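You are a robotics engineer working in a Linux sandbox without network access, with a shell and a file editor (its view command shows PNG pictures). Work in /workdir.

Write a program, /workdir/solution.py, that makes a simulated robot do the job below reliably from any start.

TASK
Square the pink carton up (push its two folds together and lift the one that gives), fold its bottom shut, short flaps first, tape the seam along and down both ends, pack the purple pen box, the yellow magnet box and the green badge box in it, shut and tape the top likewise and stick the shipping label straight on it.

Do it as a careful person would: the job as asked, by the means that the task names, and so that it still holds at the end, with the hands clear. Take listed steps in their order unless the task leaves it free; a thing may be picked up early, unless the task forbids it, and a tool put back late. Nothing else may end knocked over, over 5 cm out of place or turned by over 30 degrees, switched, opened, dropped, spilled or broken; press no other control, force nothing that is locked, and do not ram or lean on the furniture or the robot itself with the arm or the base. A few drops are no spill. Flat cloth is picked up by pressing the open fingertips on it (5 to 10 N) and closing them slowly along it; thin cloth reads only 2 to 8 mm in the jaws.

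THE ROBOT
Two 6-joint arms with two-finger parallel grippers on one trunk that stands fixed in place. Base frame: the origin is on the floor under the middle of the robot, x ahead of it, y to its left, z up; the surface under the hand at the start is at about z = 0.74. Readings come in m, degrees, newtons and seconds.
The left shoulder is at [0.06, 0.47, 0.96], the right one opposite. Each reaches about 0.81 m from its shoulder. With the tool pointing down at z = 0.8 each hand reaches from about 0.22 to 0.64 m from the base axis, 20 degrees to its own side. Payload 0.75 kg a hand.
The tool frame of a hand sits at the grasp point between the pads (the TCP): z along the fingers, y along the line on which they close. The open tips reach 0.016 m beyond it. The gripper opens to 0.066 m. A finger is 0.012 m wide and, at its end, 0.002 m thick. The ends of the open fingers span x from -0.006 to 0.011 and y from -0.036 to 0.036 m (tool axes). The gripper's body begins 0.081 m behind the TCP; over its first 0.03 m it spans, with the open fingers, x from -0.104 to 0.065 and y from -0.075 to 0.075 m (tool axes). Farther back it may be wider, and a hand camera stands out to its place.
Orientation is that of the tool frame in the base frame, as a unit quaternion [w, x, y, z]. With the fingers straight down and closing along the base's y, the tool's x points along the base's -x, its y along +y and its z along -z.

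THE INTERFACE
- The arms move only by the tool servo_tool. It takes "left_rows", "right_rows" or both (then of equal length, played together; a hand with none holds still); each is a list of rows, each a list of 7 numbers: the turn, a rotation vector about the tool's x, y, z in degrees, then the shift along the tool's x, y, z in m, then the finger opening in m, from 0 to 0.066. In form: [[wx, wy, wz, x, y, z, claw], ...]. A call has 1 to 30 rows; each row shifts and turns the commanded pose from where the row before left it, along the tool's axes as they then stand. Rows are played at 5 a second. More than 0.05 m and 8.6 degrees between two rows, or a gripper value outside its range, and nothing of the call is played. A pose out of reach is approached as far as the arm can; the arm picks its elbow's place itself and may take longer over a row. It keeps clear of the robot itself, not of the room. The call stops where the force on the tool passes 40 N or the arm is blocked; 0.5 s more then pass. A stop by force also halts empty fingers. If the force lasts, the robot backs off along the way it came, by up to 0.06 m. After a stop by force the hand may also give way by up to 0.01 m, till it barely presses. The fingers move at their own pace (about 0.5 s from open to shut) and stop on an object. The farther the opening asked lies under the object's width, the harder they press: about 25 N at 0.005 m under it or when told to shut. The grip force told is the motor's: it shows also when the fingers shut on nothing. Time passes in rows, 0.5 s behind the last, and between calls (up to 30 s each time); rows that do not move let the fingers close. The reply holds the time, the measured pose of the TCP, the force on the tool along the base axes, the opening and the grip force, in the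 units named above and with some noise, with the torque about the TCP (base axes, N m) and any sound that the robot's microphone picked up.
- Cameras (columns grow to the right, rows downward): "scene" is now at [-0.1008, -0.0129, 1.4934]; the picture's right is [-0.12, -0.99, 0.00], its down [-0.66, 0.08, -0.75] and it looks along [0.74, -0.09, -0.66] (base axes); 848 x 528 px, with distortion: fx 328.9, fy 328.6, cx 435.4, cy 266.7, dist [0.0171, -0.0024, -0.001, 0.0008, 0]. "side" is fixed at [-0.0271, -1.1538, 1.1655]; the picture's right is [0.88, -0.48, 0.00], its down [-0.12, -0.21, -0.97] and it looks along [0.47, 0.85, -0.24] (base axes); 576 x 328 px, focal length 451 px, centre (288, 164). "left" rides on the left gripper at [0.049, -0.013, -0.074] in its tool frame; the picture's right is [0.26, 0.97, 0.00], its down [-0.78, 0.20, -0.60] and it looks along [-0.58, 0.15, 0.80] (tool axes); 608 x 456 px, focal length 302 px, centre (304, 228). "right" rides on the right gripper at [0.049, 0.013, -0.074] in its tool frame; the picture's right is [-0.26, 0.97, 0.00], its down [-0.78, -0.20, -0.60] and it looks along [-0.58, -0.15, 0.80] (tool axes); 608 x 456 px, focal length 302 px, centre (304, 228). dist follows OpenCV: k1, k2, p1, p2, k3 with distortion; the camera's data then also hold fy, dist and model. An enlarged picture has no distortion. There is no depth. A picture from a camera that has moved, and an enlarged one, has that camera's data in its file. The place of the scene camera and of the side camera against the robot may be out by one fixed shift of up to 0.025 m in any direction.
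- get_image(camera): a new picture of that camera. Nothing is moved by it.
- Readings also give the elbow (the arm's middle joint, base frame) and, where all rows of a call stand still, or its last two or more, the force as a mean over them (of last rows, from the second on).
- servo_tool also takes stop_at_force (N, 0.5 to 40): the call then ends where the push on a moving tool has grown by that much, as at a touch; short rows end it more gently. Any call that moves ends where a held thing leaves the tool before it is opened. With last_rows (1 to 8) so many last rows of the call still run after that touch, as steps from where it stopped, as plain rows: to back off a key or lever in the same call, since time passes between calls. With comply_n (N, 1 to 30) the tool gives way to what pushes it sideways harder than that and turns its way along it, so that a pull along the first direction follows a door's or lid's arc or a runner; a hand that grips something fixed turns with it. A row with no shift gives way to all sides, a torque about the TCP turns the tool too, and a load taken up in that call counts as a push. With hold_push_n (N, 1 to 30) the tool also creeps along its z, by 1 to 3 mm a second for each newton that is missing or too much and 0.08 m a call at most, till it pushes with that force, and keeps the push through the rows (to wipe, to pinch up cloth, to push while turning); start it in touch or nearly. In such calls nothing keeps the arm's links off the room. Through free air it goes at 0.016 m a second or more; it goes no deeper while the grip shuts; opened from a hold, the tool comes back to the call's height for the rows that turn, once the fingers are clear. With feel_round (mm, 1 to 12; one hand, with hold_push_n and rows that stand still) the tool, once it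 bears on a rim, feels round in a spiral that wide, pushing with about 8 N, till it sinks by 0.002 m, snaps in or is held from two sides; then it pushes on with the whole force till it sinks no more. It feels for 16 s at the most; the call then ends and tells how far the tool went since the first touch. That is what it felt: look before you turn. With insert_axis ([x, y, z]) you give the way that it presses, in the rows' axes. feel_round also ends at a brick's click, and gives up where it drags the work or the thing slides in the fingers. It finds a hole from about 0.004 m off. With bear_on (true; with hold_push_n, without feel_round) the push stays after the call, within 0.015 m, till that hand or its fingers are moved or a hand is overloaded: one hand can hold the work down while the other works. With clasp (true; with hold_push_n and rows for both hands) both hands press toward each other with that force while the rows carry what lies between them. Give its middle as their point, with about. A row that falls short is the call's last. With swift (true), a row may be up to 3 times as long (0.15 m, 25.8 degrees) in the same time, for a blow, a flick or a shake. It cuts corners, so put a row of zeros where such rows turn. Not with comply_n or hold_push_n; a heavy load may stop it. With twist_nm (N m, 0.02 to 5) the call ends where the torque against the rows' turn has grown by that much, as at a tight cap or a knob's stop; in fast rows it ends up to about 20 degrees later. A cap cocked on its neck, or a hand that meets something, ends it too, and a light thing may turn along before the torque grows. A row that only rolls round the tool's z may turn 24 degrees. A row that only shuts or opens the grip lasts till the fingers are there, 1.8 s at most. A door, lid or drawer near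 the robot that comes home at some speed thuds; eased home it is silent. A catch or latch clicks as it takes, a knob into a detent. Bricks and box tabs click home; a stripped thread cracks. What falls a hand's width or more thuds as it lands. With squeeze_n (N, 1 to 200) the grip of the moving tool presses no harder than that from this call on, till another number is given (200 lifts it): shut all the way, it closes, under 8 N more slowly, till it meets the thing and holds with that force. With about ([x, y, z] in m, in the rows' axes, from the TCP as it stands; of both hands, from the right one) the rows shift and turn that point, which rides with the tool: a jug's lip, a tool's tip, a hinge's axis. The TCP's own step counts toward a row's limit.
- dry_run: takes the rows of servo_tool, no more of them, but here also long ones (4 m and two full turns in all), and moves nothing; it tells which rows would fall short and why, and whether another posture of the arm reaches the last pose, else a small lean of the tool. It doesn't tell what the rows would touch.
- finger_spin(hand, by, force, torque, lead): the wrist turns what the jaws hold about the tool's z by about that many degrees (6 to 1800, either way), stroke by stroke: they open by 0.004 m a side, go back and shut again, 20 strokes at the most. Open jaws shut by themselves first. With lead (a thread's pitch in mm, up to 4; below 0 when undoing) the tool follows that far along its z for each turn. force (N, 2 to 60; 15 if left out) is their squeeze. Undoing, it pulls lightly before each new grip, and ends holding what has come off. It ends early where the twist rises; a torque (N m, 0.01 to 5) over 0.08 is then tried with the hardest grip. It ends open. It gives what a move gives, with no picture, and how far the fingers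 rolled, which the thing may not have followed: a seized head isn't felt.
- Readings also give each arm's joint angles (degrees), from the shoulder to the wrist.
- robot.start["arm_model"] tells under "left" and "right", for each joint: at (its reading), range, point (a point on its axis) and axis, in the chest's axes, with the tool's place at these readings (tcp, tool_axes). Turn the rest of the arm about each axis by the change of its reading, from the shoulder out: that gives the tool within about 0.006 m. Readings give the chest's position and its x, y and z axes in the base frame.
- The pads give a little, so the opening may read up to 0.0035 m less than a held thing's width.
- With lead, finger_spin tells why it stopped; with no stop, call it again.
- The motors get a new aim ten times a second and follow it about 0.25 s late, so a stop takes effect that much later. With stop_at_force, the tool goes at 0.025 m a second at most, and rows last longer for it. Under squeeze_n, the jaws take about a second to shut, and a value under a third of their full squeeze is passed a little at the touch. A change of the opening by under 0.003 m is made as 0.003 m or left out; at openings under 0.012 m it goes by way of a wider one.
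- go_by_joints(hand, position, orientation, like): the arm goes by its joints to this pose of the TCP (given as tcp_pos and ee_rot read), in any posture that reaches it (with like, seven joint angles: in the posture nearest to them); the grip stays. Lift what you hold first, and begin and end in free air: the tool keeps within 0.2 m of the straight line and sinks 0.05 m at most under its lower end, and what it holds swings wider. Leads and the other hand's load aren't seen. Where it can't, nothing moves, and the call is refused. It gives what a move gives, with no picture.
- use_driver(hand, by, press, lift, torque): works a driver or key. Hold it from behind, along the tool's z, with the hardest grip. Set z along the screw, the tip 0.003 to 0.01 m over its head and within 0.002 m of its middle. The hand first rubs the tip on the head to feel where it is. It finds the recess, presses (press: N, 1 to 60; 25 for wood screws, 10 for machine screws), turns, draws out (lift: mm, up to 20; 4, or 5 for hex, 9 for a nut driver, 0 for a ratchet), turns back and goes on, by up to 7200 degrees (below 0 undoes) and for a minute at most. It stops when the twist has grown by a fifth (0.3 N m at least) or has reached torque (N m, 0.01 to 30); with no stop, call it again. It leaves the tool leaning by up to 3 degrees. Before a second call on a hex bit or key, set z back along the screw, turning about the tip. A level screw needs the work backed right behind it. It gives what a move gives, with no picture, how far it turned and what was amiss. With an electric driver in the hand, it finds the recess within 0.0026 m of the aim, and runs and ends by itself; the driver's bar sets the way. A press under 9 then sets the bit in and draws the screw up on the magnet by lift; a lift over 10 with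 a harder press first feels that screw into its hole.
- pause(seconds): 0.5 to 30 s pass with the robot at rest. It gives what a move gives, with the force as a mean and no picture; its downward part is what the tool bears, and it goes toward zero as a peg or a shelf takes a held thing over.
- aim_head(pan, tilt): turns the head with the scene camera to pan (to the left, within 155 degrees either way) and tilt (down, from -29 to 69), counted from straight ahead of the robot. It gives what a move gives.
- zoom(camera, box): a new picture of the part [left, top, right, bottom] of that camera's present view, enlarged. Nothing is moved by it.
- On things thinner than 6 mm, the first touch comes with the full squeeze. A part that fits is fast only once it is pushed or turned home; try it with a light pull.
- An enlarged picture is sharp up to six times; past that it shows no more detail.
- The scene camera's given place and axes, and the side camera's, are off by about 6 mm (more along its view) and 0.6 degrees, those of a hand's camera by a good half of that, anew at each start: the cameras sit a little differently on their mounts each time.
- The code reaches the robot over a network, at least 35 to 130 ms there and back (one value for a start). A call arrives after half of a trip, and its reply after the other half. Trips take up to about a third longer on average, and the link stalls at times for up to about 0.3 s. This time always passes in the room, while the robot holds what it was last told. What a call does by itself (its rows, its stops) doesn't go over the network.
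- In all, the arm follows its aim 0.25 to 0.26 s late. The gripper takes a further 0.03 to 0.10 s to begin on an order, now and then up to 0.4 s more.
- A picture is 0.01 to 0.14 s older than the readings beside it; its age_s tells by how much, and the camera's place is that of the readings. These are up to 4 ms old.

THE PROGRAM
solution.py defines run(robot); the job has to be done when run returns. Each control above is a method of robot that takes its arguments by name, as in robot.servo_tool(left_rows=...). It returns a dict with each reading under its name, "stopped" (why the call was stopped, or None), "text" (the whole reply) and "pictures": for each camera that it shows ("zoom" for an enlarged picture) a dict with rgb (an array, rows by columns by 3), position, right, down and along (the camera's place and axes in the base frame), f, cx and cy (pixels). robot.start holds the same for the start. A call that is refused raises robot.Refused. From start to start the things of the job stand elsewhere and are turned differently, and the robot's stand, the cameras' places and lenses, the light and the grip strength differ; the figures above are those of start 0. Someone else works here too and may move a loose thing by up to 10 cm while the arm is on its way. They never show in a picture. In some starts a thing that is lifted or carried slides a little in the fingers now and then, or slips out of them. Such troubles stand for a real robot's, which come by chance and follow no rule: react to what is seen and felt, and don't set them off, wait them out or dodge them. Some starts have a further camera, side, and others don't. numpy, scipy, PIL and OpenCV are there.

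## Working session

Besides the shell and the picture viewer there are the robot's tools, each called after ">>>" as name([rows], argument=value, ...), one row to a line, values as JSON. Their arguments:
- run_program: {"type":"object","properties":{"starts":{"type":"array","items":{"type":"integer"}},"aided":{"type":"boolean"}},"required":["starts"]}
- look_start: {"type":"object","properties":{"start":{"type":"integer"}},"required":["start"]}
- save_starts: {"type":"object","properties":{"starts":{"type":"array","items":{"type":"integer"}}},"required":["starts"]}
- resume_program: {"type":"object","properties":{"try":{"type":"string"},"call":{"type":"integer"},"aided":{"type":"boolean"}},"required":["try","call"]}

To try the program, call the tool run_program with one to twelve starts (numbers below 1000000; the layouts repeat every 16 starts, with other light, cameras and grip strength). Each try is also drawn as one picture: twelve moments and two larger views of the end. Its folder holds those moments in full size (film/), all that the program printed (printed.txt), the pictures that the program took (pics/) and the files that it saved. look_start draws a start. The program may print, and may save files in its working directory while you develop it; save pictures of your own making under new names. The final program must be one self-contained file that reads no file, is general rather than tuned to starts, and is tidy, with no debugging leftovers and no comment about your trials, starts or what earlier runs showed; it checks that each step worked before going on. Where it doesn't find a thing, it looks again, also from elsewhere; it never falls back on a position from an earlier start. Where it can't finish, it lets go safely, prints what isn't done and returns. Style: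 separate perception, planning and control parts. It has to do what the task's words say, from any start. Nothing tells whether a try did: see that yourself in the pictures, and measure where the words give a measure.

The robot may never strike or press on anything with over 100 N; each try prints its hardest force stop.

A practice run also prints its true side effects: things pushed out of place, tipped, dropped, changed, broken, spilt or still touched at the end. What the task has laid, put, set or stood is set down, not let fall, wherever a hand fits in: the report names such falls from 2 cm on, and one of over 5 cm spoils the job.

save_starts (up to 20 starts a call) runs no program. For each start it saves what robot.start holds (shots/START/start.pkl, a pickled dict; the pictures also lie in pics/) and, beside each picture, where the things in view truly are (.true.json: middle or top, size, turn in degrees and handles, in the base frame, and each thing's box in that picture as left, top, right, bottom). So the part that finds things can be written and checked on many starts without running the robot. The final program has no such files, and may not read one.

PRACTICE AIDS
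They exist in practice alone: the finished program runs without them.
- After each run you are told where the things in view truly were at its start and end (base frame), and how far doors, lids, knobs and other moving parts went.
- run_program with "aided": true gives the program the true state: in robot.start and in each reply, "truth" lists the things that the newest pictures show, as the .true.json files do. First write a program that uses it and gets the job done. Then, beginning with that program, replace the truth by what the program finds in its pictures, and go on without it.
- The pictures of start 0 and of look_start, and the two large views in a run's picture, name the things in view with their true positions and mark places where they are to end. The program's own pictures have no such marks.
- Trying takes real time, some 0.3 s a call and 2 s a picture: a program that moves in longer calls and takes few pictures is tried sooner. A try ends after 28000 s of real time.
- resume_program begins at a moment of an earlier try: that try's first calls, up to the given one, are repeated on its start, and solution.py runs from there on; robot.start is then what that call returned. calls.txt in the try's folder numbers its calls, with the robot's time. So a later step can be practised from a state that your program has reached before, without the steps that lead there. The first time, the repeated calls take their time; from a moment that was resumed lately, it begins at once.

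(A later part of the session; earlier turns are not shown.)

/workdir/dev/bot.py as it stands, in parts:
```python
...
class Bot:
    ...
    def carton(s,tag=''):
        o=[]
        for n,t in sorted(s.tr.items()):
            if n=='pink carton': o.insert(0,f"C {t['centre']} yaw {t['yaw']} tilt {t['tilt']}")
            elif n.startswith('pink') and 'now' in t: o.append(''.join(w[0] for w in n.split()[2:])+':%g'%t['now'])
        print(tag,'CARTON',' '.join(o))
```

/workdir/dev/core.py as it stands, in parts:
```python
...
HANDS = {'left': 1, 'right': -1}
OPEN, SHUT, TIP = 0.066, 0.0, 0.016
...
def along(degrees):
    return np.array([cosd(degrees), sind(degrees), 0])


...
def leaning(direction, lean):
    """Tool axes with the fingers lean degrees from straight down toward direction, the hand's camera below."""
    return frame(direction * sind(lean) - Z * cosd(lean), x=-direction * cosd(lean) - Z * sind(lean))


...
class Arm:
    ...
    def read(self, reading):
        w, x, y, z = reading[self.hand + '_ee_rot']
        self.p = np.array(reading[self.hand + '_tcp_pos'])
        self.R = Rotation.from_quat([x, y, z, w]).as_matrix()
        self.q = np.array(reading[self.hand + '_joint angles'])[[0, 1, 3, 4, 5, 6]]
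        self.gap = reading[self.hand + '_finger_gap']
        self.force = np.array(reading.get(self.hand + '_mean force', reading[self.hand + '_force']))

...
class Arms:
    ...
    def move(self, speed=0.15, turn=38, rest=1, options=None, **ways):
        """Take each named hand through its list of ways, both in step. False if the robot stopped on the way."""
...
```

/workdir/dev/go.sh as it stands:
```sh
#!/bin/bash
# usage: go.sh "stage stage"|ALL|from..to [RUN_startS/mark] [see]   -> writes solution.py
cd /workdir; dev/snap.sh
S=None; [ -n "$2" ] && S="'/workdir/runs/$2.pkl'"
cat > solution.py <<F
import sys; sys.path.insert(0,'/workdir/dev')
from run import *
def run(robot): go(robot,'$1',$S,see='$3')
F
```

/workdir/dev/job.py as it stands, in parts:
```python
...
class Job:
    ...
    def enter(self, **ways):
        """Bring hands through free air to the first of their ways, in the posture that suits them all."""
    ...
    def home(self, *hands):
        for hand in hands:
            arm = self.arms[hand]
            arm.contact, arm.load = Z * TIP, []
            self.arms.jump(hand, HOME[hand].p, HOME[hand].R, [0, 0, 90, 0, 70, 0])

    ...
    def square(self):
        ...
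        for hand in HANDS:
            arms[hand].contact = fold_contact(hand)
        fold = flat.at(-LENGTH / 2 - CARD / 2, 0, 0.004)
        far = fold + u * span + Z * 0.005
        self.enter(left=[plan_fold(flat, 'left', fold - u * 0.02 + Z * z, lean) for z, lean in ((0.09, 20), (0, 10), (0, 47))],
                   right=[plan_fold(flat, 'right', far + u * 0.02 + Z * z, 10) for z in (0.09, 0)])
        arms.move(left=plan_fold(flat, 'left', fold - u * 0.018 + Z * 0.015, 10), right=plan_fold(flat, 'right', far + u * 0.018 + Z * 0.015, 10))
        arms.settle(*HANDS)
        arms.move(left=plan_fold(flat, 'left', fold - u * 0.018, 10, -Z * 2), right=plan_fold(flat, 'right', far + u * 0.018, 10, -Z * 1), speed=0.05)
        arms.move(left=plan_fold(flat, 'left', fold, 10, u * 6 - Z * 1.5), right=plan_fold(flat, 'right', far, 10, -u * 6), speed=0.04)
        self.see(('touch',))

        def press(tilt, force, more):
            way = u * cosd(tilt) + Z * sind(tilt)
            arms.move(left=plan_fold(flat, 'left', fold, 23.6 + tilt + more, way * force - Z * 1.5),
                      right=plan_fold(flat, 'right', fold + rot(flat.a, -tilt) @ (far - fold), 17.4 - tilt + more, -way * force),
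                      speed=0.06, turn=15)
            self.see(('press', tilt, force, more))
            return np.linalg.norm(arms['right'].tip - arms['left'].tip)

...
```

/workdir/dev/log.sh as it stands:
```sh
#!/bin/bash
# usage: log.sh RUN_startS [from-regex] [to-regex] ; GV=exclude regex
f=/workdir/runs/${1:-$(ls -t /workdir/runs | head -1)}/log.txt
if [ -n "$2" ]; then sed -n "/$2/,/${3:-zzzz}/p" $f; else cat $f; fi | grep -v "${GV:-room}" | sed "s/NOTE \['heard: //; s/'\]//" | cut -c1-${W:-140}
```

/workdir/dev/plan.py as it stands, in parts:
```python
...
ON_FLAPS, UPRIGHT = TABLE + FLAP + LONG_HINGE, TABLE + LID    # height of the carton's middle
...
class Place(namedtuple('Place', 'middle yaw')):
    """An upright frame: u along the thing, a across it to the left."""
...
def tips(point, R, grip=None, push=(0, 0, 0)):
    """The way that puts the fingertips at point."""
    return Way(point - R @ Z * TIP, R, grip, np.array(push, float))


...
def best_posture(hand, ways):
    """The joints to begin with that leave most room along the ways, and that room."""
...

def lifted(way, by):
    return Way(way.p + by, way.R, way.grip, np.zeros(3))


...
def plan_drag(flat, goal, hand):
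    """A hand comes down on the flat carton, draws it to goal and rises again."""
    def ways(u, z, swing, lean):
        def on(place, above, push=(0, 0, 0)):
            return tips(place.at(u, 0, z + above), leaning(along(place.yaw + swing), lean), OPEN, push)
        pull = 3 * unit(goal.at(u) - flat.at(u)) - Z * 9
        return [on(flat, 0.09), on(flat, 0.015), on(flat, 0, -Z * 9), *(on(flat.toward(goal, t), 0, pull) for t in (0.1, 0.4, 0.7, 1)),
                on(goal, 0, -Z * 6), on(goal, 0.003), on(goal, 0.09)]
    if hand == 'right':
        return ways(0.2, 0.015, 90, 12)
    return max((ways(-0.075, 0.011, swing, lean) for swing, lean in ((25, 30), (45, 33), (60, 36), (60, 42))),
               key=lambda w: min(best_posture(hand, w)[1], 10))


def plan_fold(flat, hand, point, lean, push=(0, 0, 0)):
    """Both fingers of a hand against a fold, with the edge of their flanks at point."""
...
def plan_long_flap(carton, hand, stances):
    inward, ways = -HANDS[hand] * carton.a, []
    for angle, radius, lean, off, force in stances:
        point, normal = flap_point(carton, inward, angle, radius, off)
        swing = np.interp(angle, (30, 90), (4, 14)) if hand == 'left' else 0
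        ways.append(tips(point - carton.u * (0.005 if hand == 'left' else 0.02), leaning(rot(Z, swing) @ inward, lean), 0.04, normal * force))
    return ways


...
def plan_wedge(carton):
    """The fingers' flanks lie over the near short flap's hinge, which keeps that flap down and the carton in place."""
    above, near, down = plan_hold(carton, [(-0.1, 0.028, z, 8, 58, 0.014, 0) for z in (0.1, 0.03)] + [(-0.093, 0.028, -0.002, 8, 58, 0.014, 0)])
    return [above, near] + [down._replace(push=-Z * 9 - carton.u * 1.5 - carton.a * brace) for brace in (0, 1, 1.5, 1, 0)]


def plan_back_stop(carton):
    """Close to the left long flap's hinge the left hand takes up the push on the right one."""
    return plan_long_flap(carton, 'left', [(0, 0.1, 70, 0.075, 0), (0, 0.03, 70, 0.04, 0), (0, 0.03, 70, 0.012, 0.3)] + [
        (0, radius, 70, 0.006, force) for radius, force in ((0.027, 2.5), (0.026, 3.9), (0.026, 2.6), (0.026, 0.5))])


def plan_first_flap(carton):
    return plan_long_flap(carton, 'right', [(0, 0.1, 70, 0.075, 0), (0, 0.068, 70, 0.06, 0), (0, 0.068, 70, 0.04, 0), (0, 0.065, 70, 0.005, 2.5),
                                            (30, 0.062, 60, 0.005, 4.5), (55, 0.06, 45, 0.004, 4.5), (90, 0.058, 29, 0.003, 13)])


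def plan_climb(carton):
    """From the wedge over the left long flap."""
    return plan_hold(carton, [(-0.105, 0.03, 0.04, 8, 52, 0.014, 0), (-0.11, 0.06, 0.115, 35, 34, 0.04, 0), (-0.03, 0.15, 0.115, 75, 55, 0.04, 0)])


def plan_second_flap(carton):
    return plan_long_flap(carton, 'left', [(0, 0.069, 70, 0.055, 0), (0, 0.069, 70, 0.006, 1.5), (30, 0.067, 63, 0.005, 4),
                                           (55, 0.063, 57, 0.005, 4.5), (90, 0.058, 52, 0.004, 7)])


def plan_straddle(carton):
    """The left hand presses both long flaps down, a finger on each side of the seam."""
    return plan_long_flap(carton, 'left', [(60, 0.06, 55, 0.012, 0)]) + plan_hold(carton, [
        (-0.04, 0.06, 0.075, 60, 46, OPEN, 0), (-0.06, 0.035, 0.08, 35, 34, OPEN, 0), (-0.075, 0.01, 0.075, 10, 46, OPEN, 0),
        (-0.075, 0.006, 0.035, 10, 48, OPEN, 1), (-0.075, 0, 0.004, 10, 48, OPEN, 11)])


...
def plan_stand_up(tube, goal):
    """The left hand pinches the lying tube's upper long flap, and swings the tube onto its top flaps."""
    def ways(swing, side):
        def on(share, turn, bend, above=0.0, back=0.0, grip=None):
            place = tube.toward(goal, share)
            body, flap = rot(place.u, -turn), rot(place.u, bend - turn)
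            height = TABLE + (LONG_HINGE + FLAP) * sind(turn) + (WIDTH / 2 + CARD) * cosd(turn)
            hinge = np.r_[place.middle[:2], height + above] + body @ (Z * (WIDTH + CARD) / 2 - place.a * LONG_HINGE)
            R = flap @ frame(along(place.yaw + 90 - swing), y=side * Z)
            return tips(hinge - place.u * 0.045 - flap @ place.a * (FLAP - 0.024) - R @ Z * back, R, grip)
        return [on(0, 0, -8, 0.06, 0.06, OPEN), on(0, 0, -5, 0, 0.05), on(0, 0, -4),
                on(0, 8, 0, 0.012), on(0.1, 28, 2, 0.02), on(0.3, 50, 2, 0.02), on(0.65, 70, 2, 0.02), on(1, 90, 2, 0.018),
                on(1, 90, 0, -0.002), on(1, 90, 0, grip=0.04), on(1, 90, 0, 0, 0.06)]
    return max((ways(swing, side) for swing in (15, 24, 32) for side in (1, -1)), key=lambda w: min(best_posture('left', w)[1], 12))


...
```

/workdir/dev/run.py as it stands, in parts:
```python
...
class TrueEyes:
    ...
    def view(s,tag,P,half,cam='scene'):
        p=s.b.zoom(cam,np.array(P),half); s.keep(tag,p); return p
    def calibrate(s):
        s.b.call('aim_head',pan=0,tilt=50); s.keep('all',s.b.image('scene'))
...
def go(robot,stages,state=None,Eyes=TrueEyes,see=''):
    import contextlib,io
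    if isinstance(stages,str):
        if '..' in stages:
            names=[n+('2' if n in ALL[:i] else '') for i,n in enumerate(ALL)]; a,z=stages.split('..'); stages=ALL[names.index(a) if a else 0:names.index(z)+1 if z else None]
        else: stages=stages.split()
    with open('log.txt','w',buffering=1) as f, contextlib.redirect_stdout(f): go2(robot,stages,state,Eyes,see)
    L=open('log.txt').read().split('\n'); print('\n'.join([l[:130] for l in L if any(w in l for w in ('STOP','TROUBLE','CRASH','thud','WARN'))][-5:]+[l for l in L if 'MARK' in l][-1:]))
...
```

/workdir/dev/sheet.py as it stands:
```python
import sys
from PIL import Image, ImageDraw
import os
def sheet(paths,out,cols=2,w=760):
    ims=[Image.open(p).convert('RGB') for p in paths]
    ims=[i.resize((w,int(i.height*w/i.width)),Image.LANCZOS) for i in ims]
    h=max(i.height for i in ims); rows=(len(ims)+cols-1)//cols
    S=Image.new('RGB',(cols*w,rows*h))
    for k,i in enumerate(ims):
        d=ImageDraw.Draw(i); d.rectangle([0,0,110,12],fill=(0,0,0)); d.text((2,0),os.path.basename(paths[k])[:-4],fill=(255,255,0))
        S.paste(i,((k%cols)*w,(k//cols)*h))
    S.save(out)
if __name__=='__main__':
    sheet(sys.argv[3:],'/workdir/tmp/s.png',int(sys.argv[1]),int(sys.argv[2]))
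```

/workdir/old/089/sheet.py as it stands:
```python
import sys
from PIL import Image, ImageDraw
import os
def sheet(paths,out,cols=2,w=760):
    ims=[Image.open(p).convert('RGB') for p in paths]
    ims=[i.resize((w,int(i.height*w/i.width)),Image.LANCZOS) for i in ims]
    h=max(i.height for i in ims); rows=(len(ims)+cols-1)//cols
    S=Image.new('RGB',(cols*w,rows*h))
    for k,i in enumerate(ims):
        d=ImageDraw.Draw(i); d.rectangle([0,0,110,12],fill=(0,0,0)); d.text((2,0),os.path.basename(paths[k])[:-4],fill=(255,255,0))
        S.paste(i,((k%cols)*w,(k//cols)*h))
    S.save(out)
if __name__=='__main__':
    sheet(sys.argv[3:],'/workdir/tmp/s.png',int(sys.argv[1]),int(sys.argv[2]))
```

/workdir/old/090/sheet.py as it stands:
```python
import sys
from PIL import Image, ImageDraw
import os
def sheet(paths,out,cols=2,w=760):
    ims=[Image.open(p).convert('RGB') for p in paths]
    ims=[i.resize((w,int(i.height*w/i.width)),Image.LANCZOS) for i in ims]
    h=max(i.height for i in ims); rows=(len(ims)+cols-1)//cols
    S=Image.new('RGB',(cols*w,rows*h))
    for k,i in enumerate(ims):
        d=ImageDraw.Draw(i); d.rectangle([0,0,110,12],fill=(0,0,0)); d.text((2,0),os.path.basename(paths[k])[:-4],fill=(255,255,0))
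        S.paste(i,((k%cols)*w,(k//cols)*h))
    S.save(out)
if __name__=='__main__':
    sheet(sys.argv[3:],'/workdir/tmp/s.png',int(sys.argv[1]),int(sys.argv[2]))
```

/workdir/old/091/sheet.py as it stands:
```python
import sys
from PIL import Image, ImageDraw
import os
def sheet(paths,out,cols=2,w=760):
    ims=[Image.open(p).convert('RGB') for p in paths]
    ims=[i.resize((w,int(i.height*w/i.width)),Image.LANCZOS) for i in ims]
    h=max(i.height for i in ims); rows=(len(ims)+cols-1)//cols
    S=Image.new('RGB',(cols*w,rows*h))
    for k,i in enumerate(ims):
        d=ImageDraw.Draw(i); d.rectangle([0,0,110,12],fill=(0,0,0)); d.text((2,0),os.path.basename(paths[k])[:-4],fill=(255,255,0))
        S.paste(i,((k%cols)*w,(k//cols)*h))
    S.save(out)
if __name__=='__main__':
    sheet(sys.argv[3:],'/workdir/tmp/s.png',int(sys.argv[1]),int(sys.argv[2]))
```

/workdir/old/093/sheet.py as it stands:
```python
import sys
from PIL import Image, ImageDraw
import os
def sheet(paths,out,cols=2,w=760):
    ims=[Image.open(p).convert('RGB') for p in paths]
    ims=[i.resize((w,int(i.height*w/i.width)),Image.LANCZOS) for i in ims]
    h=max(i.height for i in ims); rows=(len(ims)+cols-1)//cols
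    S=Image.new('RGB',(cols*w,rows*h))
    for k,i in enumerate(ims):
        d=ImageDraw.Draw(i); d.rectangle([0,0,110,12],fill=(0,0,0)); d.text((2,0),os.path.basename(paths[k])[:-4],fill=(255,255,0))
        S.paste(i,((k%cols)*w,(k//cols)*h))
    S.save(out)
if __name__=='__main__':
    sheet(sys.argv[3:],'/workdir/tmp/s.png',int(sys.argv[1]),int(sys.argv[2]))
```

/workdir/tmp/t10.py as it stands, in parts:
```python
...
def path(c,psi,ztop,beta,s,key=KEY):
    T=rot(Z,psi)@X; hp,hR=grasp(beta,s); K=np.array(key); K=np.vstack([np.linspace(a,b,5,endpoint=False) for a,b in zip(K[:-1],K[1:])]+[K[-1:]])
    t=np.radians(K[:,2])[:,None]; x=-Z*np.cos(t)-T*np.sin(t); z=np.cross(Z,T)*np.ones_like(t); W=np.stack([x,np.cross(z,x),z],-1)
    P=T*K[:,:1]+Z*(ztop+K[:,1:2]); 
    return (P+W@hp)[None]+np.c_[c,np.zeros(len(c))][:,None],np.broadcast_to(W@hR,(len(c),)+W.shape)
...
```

```bash
cd /workdir; W=170 dev/log.sh
```

```text
carton C [ 385 -106  876] hd -24 e [ 0. -0.  1.] th 88 fb:-14 lb:99 rb:95
1        L [438  26 964] err [0 1 1] dq [-0.1 -0.1 -0.1 -0.3  0.2 -0. ] F [0 0 1] gap 40 q [  31   41   72   75   73 -109]
1        R [ 300 -246  999] err [ 0  0 -2] dq [-0.1  0.4  0.  -0.  -0.1  0.2] F [1 0 1] gap 40 q [  18  -22  152  101   45 -126]
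1 C [ 385 -106  876] hd -24 e [ 0. -0.  1.] th 88 bb:-13 fb:-14 lb:99 rb:95
2        L [424   0 965] err [-2  0  1] dq [ 0.1 -0.3  0.3 -0.   0.1 -0.1] F [-2  2  0] gap 40 q [  34   41   71   76   70 -107]
2        R [ 309 -228  999] err [ 1 -1 -2] dq [-0.1  0.2 -0.  -0.4 -0.3  0.8] F [-2 -1  0] gap 40 q [  23  -19  150  105   41 -128]
2 C [ 385 -106  876] hd -24 e [ 0. -0.  1.] th 88 bb:-13 fb:-14 lb:99 rb:95
3        L [421  -6 960] err [-3 -1 -1] dq [ 0.2  0.1 -0.1  0.   0.3  0.2] F [-2  6 -2] gap 40 q [  35   42   70   76   70 -107]
3        R [ 322 -195  997] err [ 0  0 -1] dq [ 0.1  0.1 -0.1 -0.5 -0.4  0.7] F [-3 -4  1] gap 40 q [  29  -14  145  113   37 -132]
3 C [ 378 -122  893] hd -23 e [0.09 0.18 0.98] th 88 bb:-8 fb:-6 lb:99 rb:95
4        L [439   8 957] err [15 13 -3] dq [-1.9  0.1 -0.1 -0.9 -0.1  0.1] F [ 5 12 -3] gap 40 q [  33   42   70   75   70 -107]
4        R [ 337 -172  984] err [ 1 -7 -8] dq [-0.7  0.3  0.7 -0.9 -0.2  0.1] F [ -7 -15   2] gap 40 q [  35  -10  136   93   26 -110]
4 C [ 449 -124  906] hd -26 e [0.2  0.12 0.97] th 88 bb:-13 fb:-14 lb:98 rb:95
5        L [452  20 956] err [28 25 -3] dq [-3.6  0.1 -0.1 -1.   0.1 -0. ] F [ 4 15  0] gap 40 q [  31   42   70   75   70 -107]
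5        R [ 343 -156  960] err [ -3 -11 -17] dq [-0.8  0.7  1.5 -1.2  0.7 -0.2] F [-10 -16  -1] gap 40 q [ 40  -3 125  43  26 -59]
5 C [ 472 -111  890] hd -27 e [ 0.09 -0.04  0.99] th 88 bb:-13 fb:-14 lb:98 rb:95
6        L [454  20 957] err [30 25 -3] dq [-3.7  0.1 -0.2 -0.8 -0.2  0.1] F [ 4 11 -1] gap 40 q [  31   42   70   75   69 -107]
6        R [ 346 -147  927] err [ -6 -15 -18] dq [-0.7  0.8  1.6 -1.2  1.8  0.1] F [ -8 -14   9] gap 40 q [ 44   6 113  15  39 -32]
6 C [ 481 -108  888] hd -28 e [-0.07 -0.13  0.99] th 88 bb:-13 fb:4 lb:98 rb:95
MARK st call 149 t 257.6
```

```bash
cd /workdir; python3 - <<'E'
p='/workdir/dev/plan.py'; s=open(p).read()
s=s.replace("""[(0, 0.1, 70, 0.075, 0), (0, 0.03, 70, 0.04, 0), (0, 0.03, 70, 0.012, 0.3)] + [
        (0, radius, 70, 0.006, force) for radius, force in ((0.027, 2.5), (0.026, 3.9), (0.026, 2.6), (0.026, 0.5))])""","""[(0, 0.1, 80, 0.075, 0), (0, 0.034, 86, 0.04, 0), (0, 0.034, 86, 0.012, 0.3)] + [
        (0, radius, 86, 0.006, force) for radius, force in ((0.031, 2.5), (0.03, 3.9), (0.03, 2.6), (0.03, 0.5))])""")
s=s.replace("[(0, 0.1, 70, 0.075, 0), (0, 0.068, 70, 0.06, 0), (0, 0.068, 70, 0.04, 0), (0, 0.065, 70, 0.005, 2.5),","[(0, 0.1, 80, 0.075, 0), (0, 0.068, 88, 0.06, 0), (0, 0.068, 88, 0.04, 0), (0, 0.065, 84, 0.005, 2.5),")
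s=s.replace("(30, 0.062, 60, 0.005, 4.5), (55, 0.06, 45, 0.004, 4.5), (90, 0.058, 29, 0.003, 13)","(30, 0.062, 62, 0.005, 4.5), (55, 0.06, 45, 0.004, 4.5), (90, 0.058, 29, 0.003, 13)")
s=s.replace("[(0, 0.069, 70, 0.055, 0), (0, 0.069, 70, 0.006, 1.5), (30, 0.067, 63,","[(0, 0.069, 86, 0.055, 0), (0, 0.069, 82, 0.006, 1.5), (30, 0.067, 65,")
open(p,'w').write(s)
E
cd dev; python3 - <<'E'
from plan import *
for x in (.385,.40,.425,.44):
  for z in (ON_FLAPS,UPRIGHT):
    o=[]
    for y in (-.09,-.12):
      for yaw in (-28,-18):
        c=Place(np.array([x,y,z]),yaw)
        o.append((round(best_posture('right',plan_first_flap(c))[1]),round(best_posture('left',(plan_back_stop(c) if z>.8 else plan_wedge(c)+plan_climb(c))+plan_second_flap(c)+plan_straddle(c))[1])))
    print(x,z,o)
E
```

```text
0.385 0.8765 [(3, 21), (21, 22), (12, 18), (23, 23)]
0.385 0.7935 [(-2, 10), (18, 13), (4, 14), (19, 15)]
0.4 0.8765 [(7, 19), (22, 23), (14, 15), (24, 24)]
0.4 0.7935 [(2, 8), (18, 14), (7, 11), (20, 16)]
0.425 0.8765 [(11, 13), (23, 24), (16, 1), (25, 22)]
0.425 0.7935 [(4, 6), (20, 16), (11, 5), (21, 17)]
0.44 0.8765 [(13, 8), (24, 22), (18, -90), (26, 19)]
0.44 0.7935 [(6, 5), (20, 17), (12, 0), (22, 16)]
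```

```bash
cd /workdir; python3 - <<'E'
p='/workdir/dev/plan.py'; s=open(p).read()
s=s.replace('''def lifted(way, by):''','''def roomiest(hand, choices):
    """The first of the lists of ways that leaves the joints room enough, or else the one that leaves most."""
    return max(choices, key=lambda ways: min(best_posture(hand, ways)[1], 12))


def lifted(way, by):''')
s=s.replace('''    return max((ways(-0.075, 0.011, swing, lean) for swing, lean in ((25, 30), (45, 33), (60, 36), (60, 42))),
               key=lambda w: min(best_posture(hand, w)[1], 10))''','''    return roomiest(hand, (ways(-0.075, 0.011, swing, lean) for swing, lean in ((25, 30), (45, 33), (60, 36), (60, 42))))''')
s=s.replace('''    return max((ways(swing, side) for swing in (15, 24, 32) for side in (1, -1)), key=lambda w: min(best_posture('left', w)[1], 12))''','''    return roomiest('left', (ways(swing, side) for swing in (15, 24, 32) for side in (1, -1)))''')
s=s.replace('''        swing = np.interp(angle, (30, 90), (4, 14)) if hand == 'left' else 0
''','''        swing = np.interp(angle, (30, 90), (4, 14)) if hand == 'left' else max(0, -22 - carton.yaw) + np.interp(angle, (0, 30, 55), (0, 4, 0))
''')
open(p,'w').write(s)
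E
cd dev; python3 - <<'E'
from plan import *
for x in (.385,.40,.425,.44):
  for z in (ON_FLAPS,UPRIGHT):
    o=[]
    for y in (-.09,-.12):
      for yaw in (-28,-23,-18):
        c=Place(np.array([x,y,z]),yaw)
        o.append((round(best_posture('right',plan_first_flap(c))[1])))
    print(x,z,o)
E
```

```text
0.385 0.8765 [15, 15, 20, 18, 18, 22]
0.385 0.7935 [12, 12, 18, 15, 16, 19]
0.4 0.8765 [16, 17, 21, 19, 19, 23]
0.4 0.7935 [14, 14, 20, 17, 18, 20]
0.425 0.8765 [18, 19, 22, 21, 21, 24]
0.425 0.7935 [16, 17, 21, 20, 20, 21]
0.44 0.8765 [19, 20, 23, 22, 22, 25]
0.44 0.7935 [17, 17, 21, 20, 21, 22]
```

>>> resume_program(try="091_start0", call=132, aided=true)

```text
start 0: the program ran to its end; ended at 258 s after 17 calls; force stops 0; side effects: order carton back bottom is still touched; order carton front bottom is still touched; picture: runs/097_start0/film.png
truly, at the start (base frame, m): pink carton middle [0.484, -0.111, 0.742], turned -94.0 degrees; purple pen box middle [0.449, 0.227, 0.755], turned 104.0 degrees; pink carton inside top [0.44, -0.108, 0.828], turned -94.0 degrees; yellow magnet box middle [0.347, 0.117, 0.756], turned 147.0 degrees; green badge box middle [0.484, 0.087, 0.758], turned -165.0 degrees; shipping label middle [0.653, 0.113, 0.815], turned -112.0 degrees; pink carton back bottom flap middle [0.379, -0.274, 0.752], turned to 0.0 degrees (shut 90.0, open 0.0); pink carton front bottom flap middle [0.39, -0.104, 0.742], turned to 0.0 degrees (shut 90.0, open 0.0); pink carton left bottom flap middle [0.397, -0.069, 0.749], turned to 0.0 degrees (shut 90.0, open 0.0); pink carton right bottom flap middle [0.38, -0.309, 0.745], turned to -0.0 degrees (shut 90.0, open 0.0); pink carton back wall middle [0.473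, -0.28, 0.752], turned to 178.0 degrees (shut 90.0, open 0.0); pink carton left wall middle [0.486, -0.076, 0.749], turned to 2.0 degrees (shut 90.0, open 0.0); pink carton right wall middle [0.47, -0.315, 0.745], turned to 2.0 degrees (shut 90.0, open 0.0); pink carton back top flap middle [0.566, -0.286, 0.752], turned to 0.0 degrees (shut 90.0, open 0.0); pink carton left top flap middle [0.576, -0.082, 0.749], turned to 0.0 degrees (shut 90.0, open 0.0); pink carton front top flap middle [0.578, -0.117, 0.742], turned to 0.0 degrees (shut 90.0, open 0.0)
truly, at the end (base frame, m): pink carton middle [0.34, -0.194, 0.876], turned -24.0 degrees; purple pen box middle [0.466, 0.275, 0.755], turned 166.0 degrees; pink carton inside top [0.375, -0.115, 0.921], turned -24.0 degrees; yellow magnet box middle [0.46, 0.376, 0.756], turned 166.0 degrees; green badge box middle [0.374, 0.424, 0.758], turned 166.0 degrees; shipping label middle [0.653, 0.113, 0.815], turned -112.0 degrees; pink carton back bottom flap middle [0.42, -0.029, 0.969], turned to -12.5 degrees (shut 90.0, open 0.0); pink carton front bottom flap middle [0.357, -0.154, 0.927], turned to 90.5 degrees (shut 90.0, open 0.0); pink carton left bottom flap middle [0.305, -0.085, 0.917], turned to 98.7 degrees (shut 90.0, open 0.0); pink carton back wall middle [0.416, -0.038, 0.876], turned to 92.3 degrees (shut 90.0, open 0.0); pink carton right bottom flap middle [0.451, -0.146, 0.919], turned to 95.1 degrees (shut 90.0, open 0.0); pink carton left wall middle [0.266, -0.066, 0.876], turned to 87.7 degrees (shut 90.0, open 0.0); pink carton right wall middle [0.489, -0.165, 0.876], turned to 87.7 degrees (shut 90.0, open 0.0); pink carton front top flap middle [0.341, -0.191, 0.783], turned to 3.5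 degrees (shut 90.0, open 0.0); pink carton back top flap middle [0.415, -0.039, 0.783], turned to 1.8 degrees (shut 90.0, open 0.0); pink carton left top flap middle [0.266, -0.066, 0.786], turned to -0.0 degrees (shut 90.0, open 0.0)
truly, parts that move: pink carton back bottom flap turns from 90 (shut) to 0 (open) degrees: 0 at the start, -12.8 to 0 on the way, -12.5 at the end; pink carton front bottom flap turns from 90 (shut) to 0 (open) degrees: 0 at the start, -14.4 to 90.5 on the way, 90.5 at the end; pink carton left bottom flap turns from 90 (shut) to 0 (open) degrees: 0 at the start, 0 to 98.7 on the way, 98.7 at the end; pink carton right bottom flap turns from 90 (shut) to 0 (open) degrees: -0 at the start, -0 to 95.1 on the way, 95.1 at the end; pink carton back wall turns from 90 (shut) to 0 (open) degrees: 178 at the start, 92.3 to 178 on the way, 92.3 at the end; pink carton left wall turns from 90 (shut) to 0 (open) degrees: 2 at the start, 2 to 87.7 on the way, 87.7 at the end; pink carton right wall turns from 90 (shut) to 0 (open) degrees: 2 at the start, 2 to 87.7 on the way, 87.7 at the end; pink carton back top flap turns from 90 (shut) to 0 (open) degrees: 0 at the start, 0 to 1.8 on the way, 1.8 at the end
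MARK st call 149 t 257.9
```

```bash
cd /workdir; W=170 dev/log.sh
```

```text
carton C [ 385 -106  876] hd -24 e [ 0. -0.  1.] th 88 fb:-14 lb:99 rb:95
1        L [438  28 964] err [0 1 1] dq [-0.  -0.3  0.1 -0.4 -0.2  0.1] F [0 0 0] gap 40 q [  30   45   75   91   80 -120]
1        R [ 299 -247  998] err [-1  0  1] dq [ 0.2 -0.6  0.1  0.3 -0.5  0.2] F [0 0 1] gap 40 q [  13   -8  158  121   71 -155]
1 C [ 385 -106  876] hd -24 e [ 0. -0.  1.] th 88 bb:-13 fb:-14 lb:99 rb:95
2        L [425   1 964] err [-2  0  1] dq [ 0.1 -0.1 -0.  -0.3  0.2 -0.2] F [-4  3  2] gap 40 q [  33   46   73   92   77 -120]
2        R [ 309 -230  997] err [ 1 -1  1] dq [-0.3  0.  -0.1 -0.2  0.2  0.1] F [-2 -1  2] gap 40 q [  18   -5  155  125   70 -156]
2 C [ 385 -107  876] hd -24 e [ 0. -0.  1.] th 88 bb:-13 fb:-14 lb:99 rb:95
3        L [421  -7 964] err [-4 -2  4] dq [ 0.4 -0.5  0.2  0.  -0.1  0. ] F [-1  5  1] gap 40 q [  34   46   73   93   76 -120]
3        R [ 323 -196  998] err [0 0 4] dq [ 0.  -0.3 -0.1  0.4  0.3  0.2] F [-2 -3  1] gap 40 q [  25   -4  150  129   60 -154]
3 C [ 383 -113  876] hd -23 e [-0. -0.  1.] th 88 bb:-10 lb:99 rb:95
4        L [418  -9 963] err [-6 -5  4] dq [ 0.7 -0.4  0.1  0.2 -0.1 -0.3] F [0 6 2] gap 40 q [  34   46   73   93   76 -120]
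4        R [ 339 -169  995] err [ 2 -3  3] dq [-0.5 -0.6  0.1 -0.  -0.1 -0.1] F [-3 -6  1] gap 40 q [  31   -8  134   92   35 -115]
4 C [ 380 -112  876] hd -24 e [-0.  0.  1.] th 88 bb:-5 fb:28 lb:99 rb:95
5        L [418  -9 963] err [-6 -5  3] dq [ 0.7 -0.3 -0.   0.2  0.1 -0.3] F [-1  3  0] gap 40 q [  34   46   73   93   77 -120]
5        R [ 352 -145  983] err [6 0 6] dq [-0.4 -0.2 -0.7 -0.5 -0.3  0.2] F [ 0 -3  5] gap 40 q [ 39  -4 122  46  27 -64]
5 C [ 380 -113  876] hd -24 e [-0. -0.  1.] th 88 bb:-6 fb:53 lb:99 rb:95
6        L [419  -9 960] err [-5 -5  1] dq [ 0.7 -0.  -0.1  0.2 -0.2 -0.3] F [0 1 0] gap 40 q [  34   47   73   93   76 -120]
6        R [ 355 -135  949] err [ 3 -3  4] dq [-0.3 -0.4 -0.3 -1.   0.5  0.2] F [-2 -3 15] gap 40 q [ 44   5 111  17  39 -36]
6 C [ 378 -116  876] hd -24 e [ 0. -0.  1.] th 88 bb:-12 fb:90 ft:4 lb:99 rb:95
MARK st call 149 t 257.9
```

```bash
cd /workdir; W=170 dev/log.sh 092_start14 | head -30; ls runs/092_start14/pics | head -40
```

```text
touch th 2.0 L-fold [ 14 -19   6] R-fold [-1  3  3] foldz [ 4 10] du 1 hd -1 F [-5 -3  2] [11  0 12] d 403
press 10 6 -12 th 2.0 L-fold [ 15 -20   8] R-fold [-3  0  1] foldz [ 3 79] du -3 hd -2 F [-4  0  3] [ 7 -1 -2] d 399
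press 12 9 -9 th 2.0 L-fold [ 15 -20  10] R-fold [-3 -1  0] foldz [ 3 93] du -3 hd -2 F [-10   0   5] [12 -2  0] d 398
press 12 9 -6 th 2.0 L-fold [ 15 -20  11] R-fold [-3  0  0] foldz [ 2 95] du -4 hd -2 F [-10   1   2] [13  2  1] d 397
press 12 9 -3 th 2.1 L-fold [ 16 -20  12] R-fold [-4  1  2] foldz [ 3 92] du -4 hd -2 F [-9  1  4] [12  3  2] d 396
press 12 9 0 th 2.0 L-fold [ 23 -21  14] R-fold [-3  2  2] foldz [ 3 92] du -8 hd -2 F [-3  2  3] [6 3 0] d 390
press 12 9 3 th 2.0 L-fold [ 41 -22  19] R-fold [-3  3  4] foldz [ 3 92] du -18 hd -1 F [-2  1  1] [ 4  3 -1] d 372
   STOP stopped in row 2 (left hand): the force on the tool passed its limit at 44 N (the readings are from after the stop); the commanded pose is now the mea
MARK square call 77 t 96.3
065_zoom.json
065_zoom.png
076_zoom.json
076_zoom.png
078_zoom.json
078_zoom.png
080_zoom.json
080_zoom.png
082_zoom.json
082_zoom.png
085_zoom.json
085_zoom.png
087_zoom.json
087_zoom.png
089_zoom.json
089_zoom.png
```

```bash
cd /workdir; python3 - <<'E'
p='/workdir/dev/job.py'; s=open(p).read()
s=s.replace("plan_fold(flat, 'left', fold - u * 0.018, 10, -Z * 2)","plan_fold(flat, 'left', fold - u * 0.018, 10, -Z * 3)")
s=s.replace("plan_fold(flat, 'left', fold, 10, u * 6 - Z * 1.5)","plan_fold(flat, 'left', fold, 10, u * 6 - Z * 3)")
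s=s.replace("23.6 + tilt + more, way * force - Z * 1.5)","23.6 + tilt + more, u * force - Z * 5)")
open(p,'w').write(s)
E
dev/go.sh "square" 091_start14/place_flat see
```

```text
(no output)
```

>>> resume_program(try="091_start14", call=52, aided=true)

```text
start 14: the program ran to its end; ended at 93 s after 19 calls; force stops 0; side effects: order carton back is still touched; order carton left is still touched; picture: runs/098_start14/film.png
truly, at the start (base frame, m): pink carton middle [0.505, -0.141, 0.742], turned -89.0 degrees; purple pen box middle [0.379, 0.194, 0.755], turned -136.0 degrees; pink carton inside top [0.46, -0.142, 0.828], turned -89.0 degrees; yellow magnet box middle [0.391, 0.042, 0.756], turned -74.0 degrees; green badge box middle [0.498, 0.21, 0.758], turned -166.0 degrees; shipping label middle [0.623, 0.123, 0.815], turned -118.0 degrees; pink carton left bottom flap middle [0.415, -0.107, 0.749], turned to 0.0 degrees (shut 90.0, open 0.0); pink carton front bottom flap middle [0.411, -0.142, 0.742], turned to 0.0 degrees (shut 90.0, open 0.0); pink carton back bottom flap middle [0.413, -0.312, 0.752], turned to 0.0 degrees (shut 90.0, open 0.0); pink carton left wall middle [0.504, -0.106, 0.749], turned to 2.0 degrees (shut 90.0, open 0.0); pink carton right bottom flap middle [0.417, -0.347, 0.745], turned to -0.0 degrees (shut 90.0, open 0.0); label feeder middle [0.646, 0.111, 0.777], turned -118.0 degrees; pink carton back wall middle [0.507, -0.311, 0.752], turned to 178.0 degrees (shut 90.0, open 0.0); pink carton right wall middle [0.507, -0.346, 0.745], turned to 2.0 degrees (shut 90.0, open 0.0); pink carton left top flap middle [0.594, -0.105, 0.749], turned to 0.0 degrees (shut 90.0, open 0.0);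 pink carton front top flap middle [0.599, -0.14, 0.742], turned to 0.0 degrees (shut 90.0, open 0.0)
truly, at the end (base frame, m): pink carton middle [0.417, -0.174, 0.747], turned -89.0 degrees; purple pen box middle [0.497, 0.422, 0.755], turned 164.0 degrees; pink carton inside top [0.372, -0.179, 0.834], turned -89.0 degrees; yellow magnet box middle [0.384, 0.274, 0.756], turned -14.0 degrees; green badge box middle [0.503, 0.323, 0.758], turned 165.0 degrees; shipping label middle [0.623, 0.123, 0.815], turned -118.0 degrees; pink carton left wall middle [0.414, -0.046, 0.839], turned to 97.0 degrees (shut 90.0, open 0.0); pink carton right wall middle [0.419, -0.289, 0.829], turned to 97.0 degrees (shut 90.0, open 0.0); pink carton left bottom flap middle [0.324, -0.048, 0.839], turned to 0.0 degrees (shut 90.0, open 0.0); pink carton back wall middle [0.416, -0.161, 0.92], turned to 83.0 degrees (shut 90.0, open 0.0); pink carton left top flap middle [0.504, -0.044, 0.839], turned to -0.0 degrees (shut 90.0, open 0.0); pink carton right bottom flap middle [0.329, -0.291, 0.828], turned to -0.0 degrees (shut 90.0, open 0.0); pink carton right top flap middle [0.509, -0.287, 0.828], turned to -0.0 degrees (shut 90.0, open 0.0); pink carton back bottom flap middle [0.322, -0.163, 0.92], turned to 0.0 degrees (shut 90.0, open 0.0); pink carton front bottom flap middle [0.323, -0.176, 0.747], turned to 0.2 degrees (shut 90.0, open 0.0); pink carton back top flap middle [0.51, -0.158, 0.92], turned to -0.0 degrees (shut 90.0, open 0.0)
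truly, parts that move: pink carton left bottom flap turns from 90 (shut) to 0 (open) degrees: 0 at the start, 0 to 0 on the way, 0 at the end; pink carton front bottom flap turns from 90 (shut) to 0 (open) degrees: 0 at the start, 0 to 0.2 on the way, 0.2 at the end; pink carton back bottom flap turns from 90 (shut) to 0 (open) degrees: 0 at the start, 0 to 0 on the way, 0 at the end; pink carton left wall turns from 90 (shut) to 0 (open) degrees: 2 at the start, 2 to 97 on the way, 97 at the end; pink carton right bottom flap turns from 90 (shut) to 0 (open) degrees: -0 at the start, -0 to -0 on the way, -0 at the end; pink carton back wall turns from 90 (shut) to 0 (open) degrees: 178 at the start, 83 to 178 on the way, 83 at the end; pink carton right wall turns from 90 (shut) to 0 (open) degrees: 2 at the start, 2 to 97 on the way, 97 at the end; pink carton left top flap turns from 90 (shut) to 0 (open) degrees: 0 at the start, 0 to 0 on the way, -0 at the end
MARK square call 71 t 92.6
```

```bash
cd /workdir; W=170 dev/log.sh
```

```text
touch th 2.0 L-fold [  5 -12   1] R-fold [-1 -1  3] foldz [ 4 10] du 4 hd 0 F [-8 -1  2] [13 -4 10] d 412
press 10 6 -12 th 2.0 L-fold [  6 -13   2] R-fold [-2 -6  0] foldz [ 3 78] du -1 hd -0 F [-5  1  4] [ 9 -1 -1] d 409
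press 12 9 -9 th 25.3 L-fold [  5 -13   2] R-fold [ 0 -5  0] foldz [ 4 93] du -1 hd -1 F [-11  -1   5] [ 9 -1  0] d 402
press 12 9 -6 th 33.2 L-fold [  5 -14   1] R-fold [-2 -5 -1] foldz [ 5 97] du 1 hd -0 F [-9  1  4] [7 2 2] d 394
MARK square call 71 t 92.6
```

```bash
cd /workdir; ls shots/0 shots/0/pics; python3 dev/sheet.py 4 490 $(for i in $(seq 0 15); do ls shots/$i/pics/*scene.png; done)
```

```text
shots/0:
pics
start.pkl

shots/0/pics:
000_left.json
000_left.png
000_left.true.json
000_right.json
000_right.png
000_right.true.json
000_scene.json
000_scene.png
000_scene.true.json
000_side.json
000_side.png
000_side.true.json
```

View /workdir/tmp/s.png

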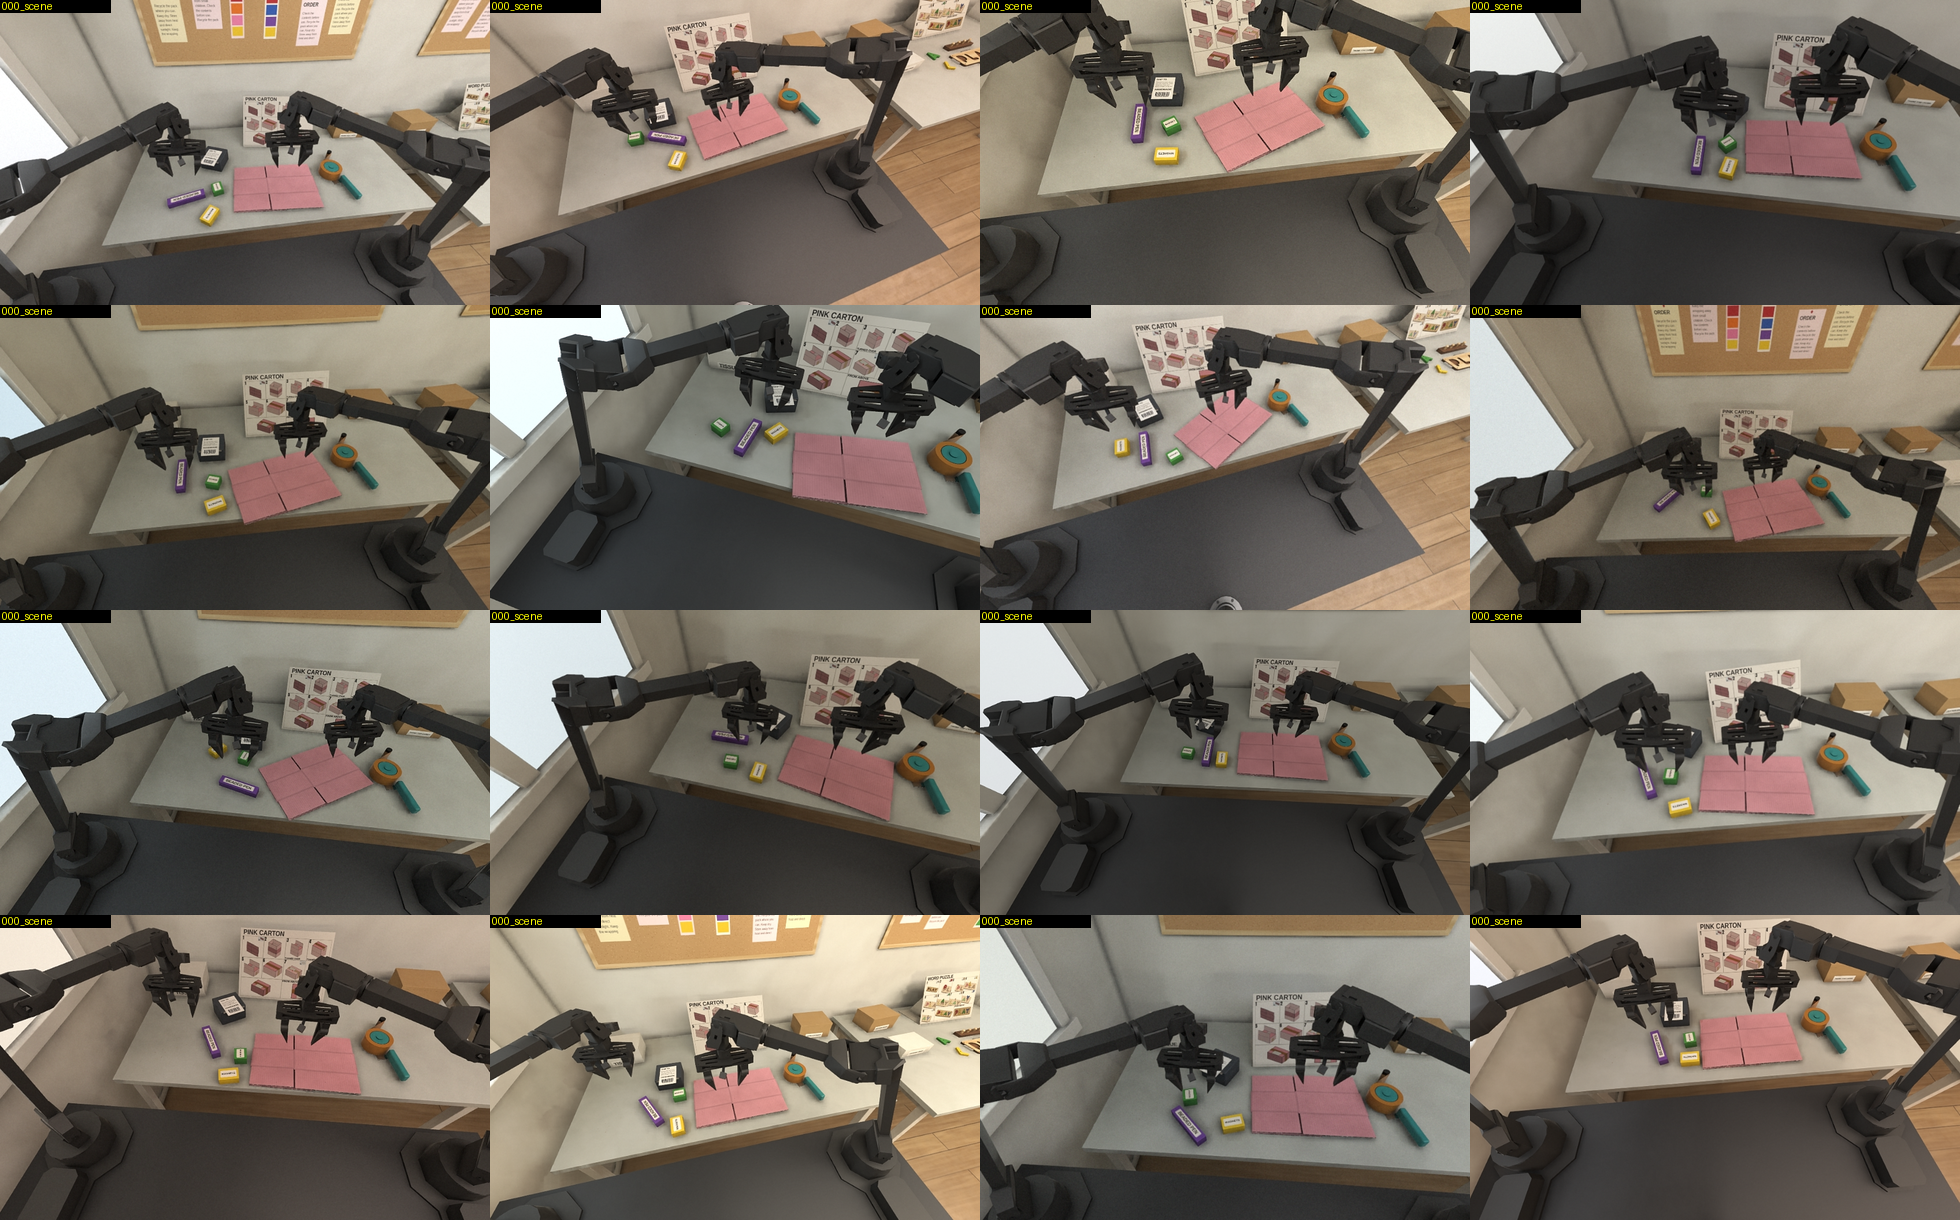

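```bash
cd /workdir; cat > tmp/cal_poses.py <<'E'
import sys; sys.path.insert(0,'/workdir/dev')
from plan import *
# x,y,z,heading,lean
POSES={'left':[(.34,.28,.83,-60,45),(.42,.2,.84,-80,35),(.33,.06,.83,-60,55),(.44,0,.82,-90,45),(.36,-.06,.88,-50,55),(.34,0,.98,-100,75),(.42,-.03,.95,-110,80),(.38,.1,.84,-20,5)],
       'right':[(.36,-.45,.85,20,35),(.48,-.38,.85,70,35),(.33,-.25,.82,60,55),(.48,-.24,.82,90,35),(.42,-.2,.88,110,55),(.32,-.2,.98,70,80),(.42,-.2,.95,105,70),(.42,-.35,.82,90,5)]}
def way(x,y,z,h,l): return tips(np.array([x,y,z]),leaning(along(h),l),SHUT)
if __name__=='__main__':
    for h in POSES:
        w=[way(*p) for p in POSES[h]]; print(h,[round(best_posture(h,[k])[1]) for k in w],best_posture(h,w)[1])
E
python3 tmp/cal_poses.py
cat > solution.py <<'E'
import sys; sys.path.insert(0,'/workdir/dev'); sys.path.insert(0,'/workdir/tmp')
from run import *
from cal_poses import *
def st(j):
    a=j.arms; e=j.eyes
    j.home(*HANDS); e.calibrate()
    e.view('table',[0.48,-0.08,0.74],0.36)
    e.view('flat',[0.45,-0.19,0.74],0.2); e.view('boxes',[0.5,0.18,0.74],0.17); e.view('gunlying',[0.52,-0.52,0.76],0.13)
    for k in range(8):
        w={h:way(*POSES[h][k]) for h in HANDS}
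        if k==0: j.enter(**{h:[w[h]] for h in HANDS})
        else: a.move(**w,speed=0.2)
        for h in HANDS: e.view('tip_'+h,a[h].tip,0.085)
    j.home(*HANDS)
def run(robot): go(robot,[st])
E
```

```text
left [28, 51, 48, 27, 40, 47, 23, 39] -311.8247728306043
right [25, 51, 24, 40, 41, 25, 44, 53] 5.856641769400568
```

```bash
cd /workdir; python3 - <<'E'
s=open('solution.py').read()
s=s.replace("""        if k==0: j.enter(**{h:[w[h]] for h in HANDS})
        else: a.move(**w,speed=0.2)
""","""        j.enter(**{h:[w[h]] for h in HANDS})
""")
open('solution.py','w').write(s)
E
```

```text
(no output)
```

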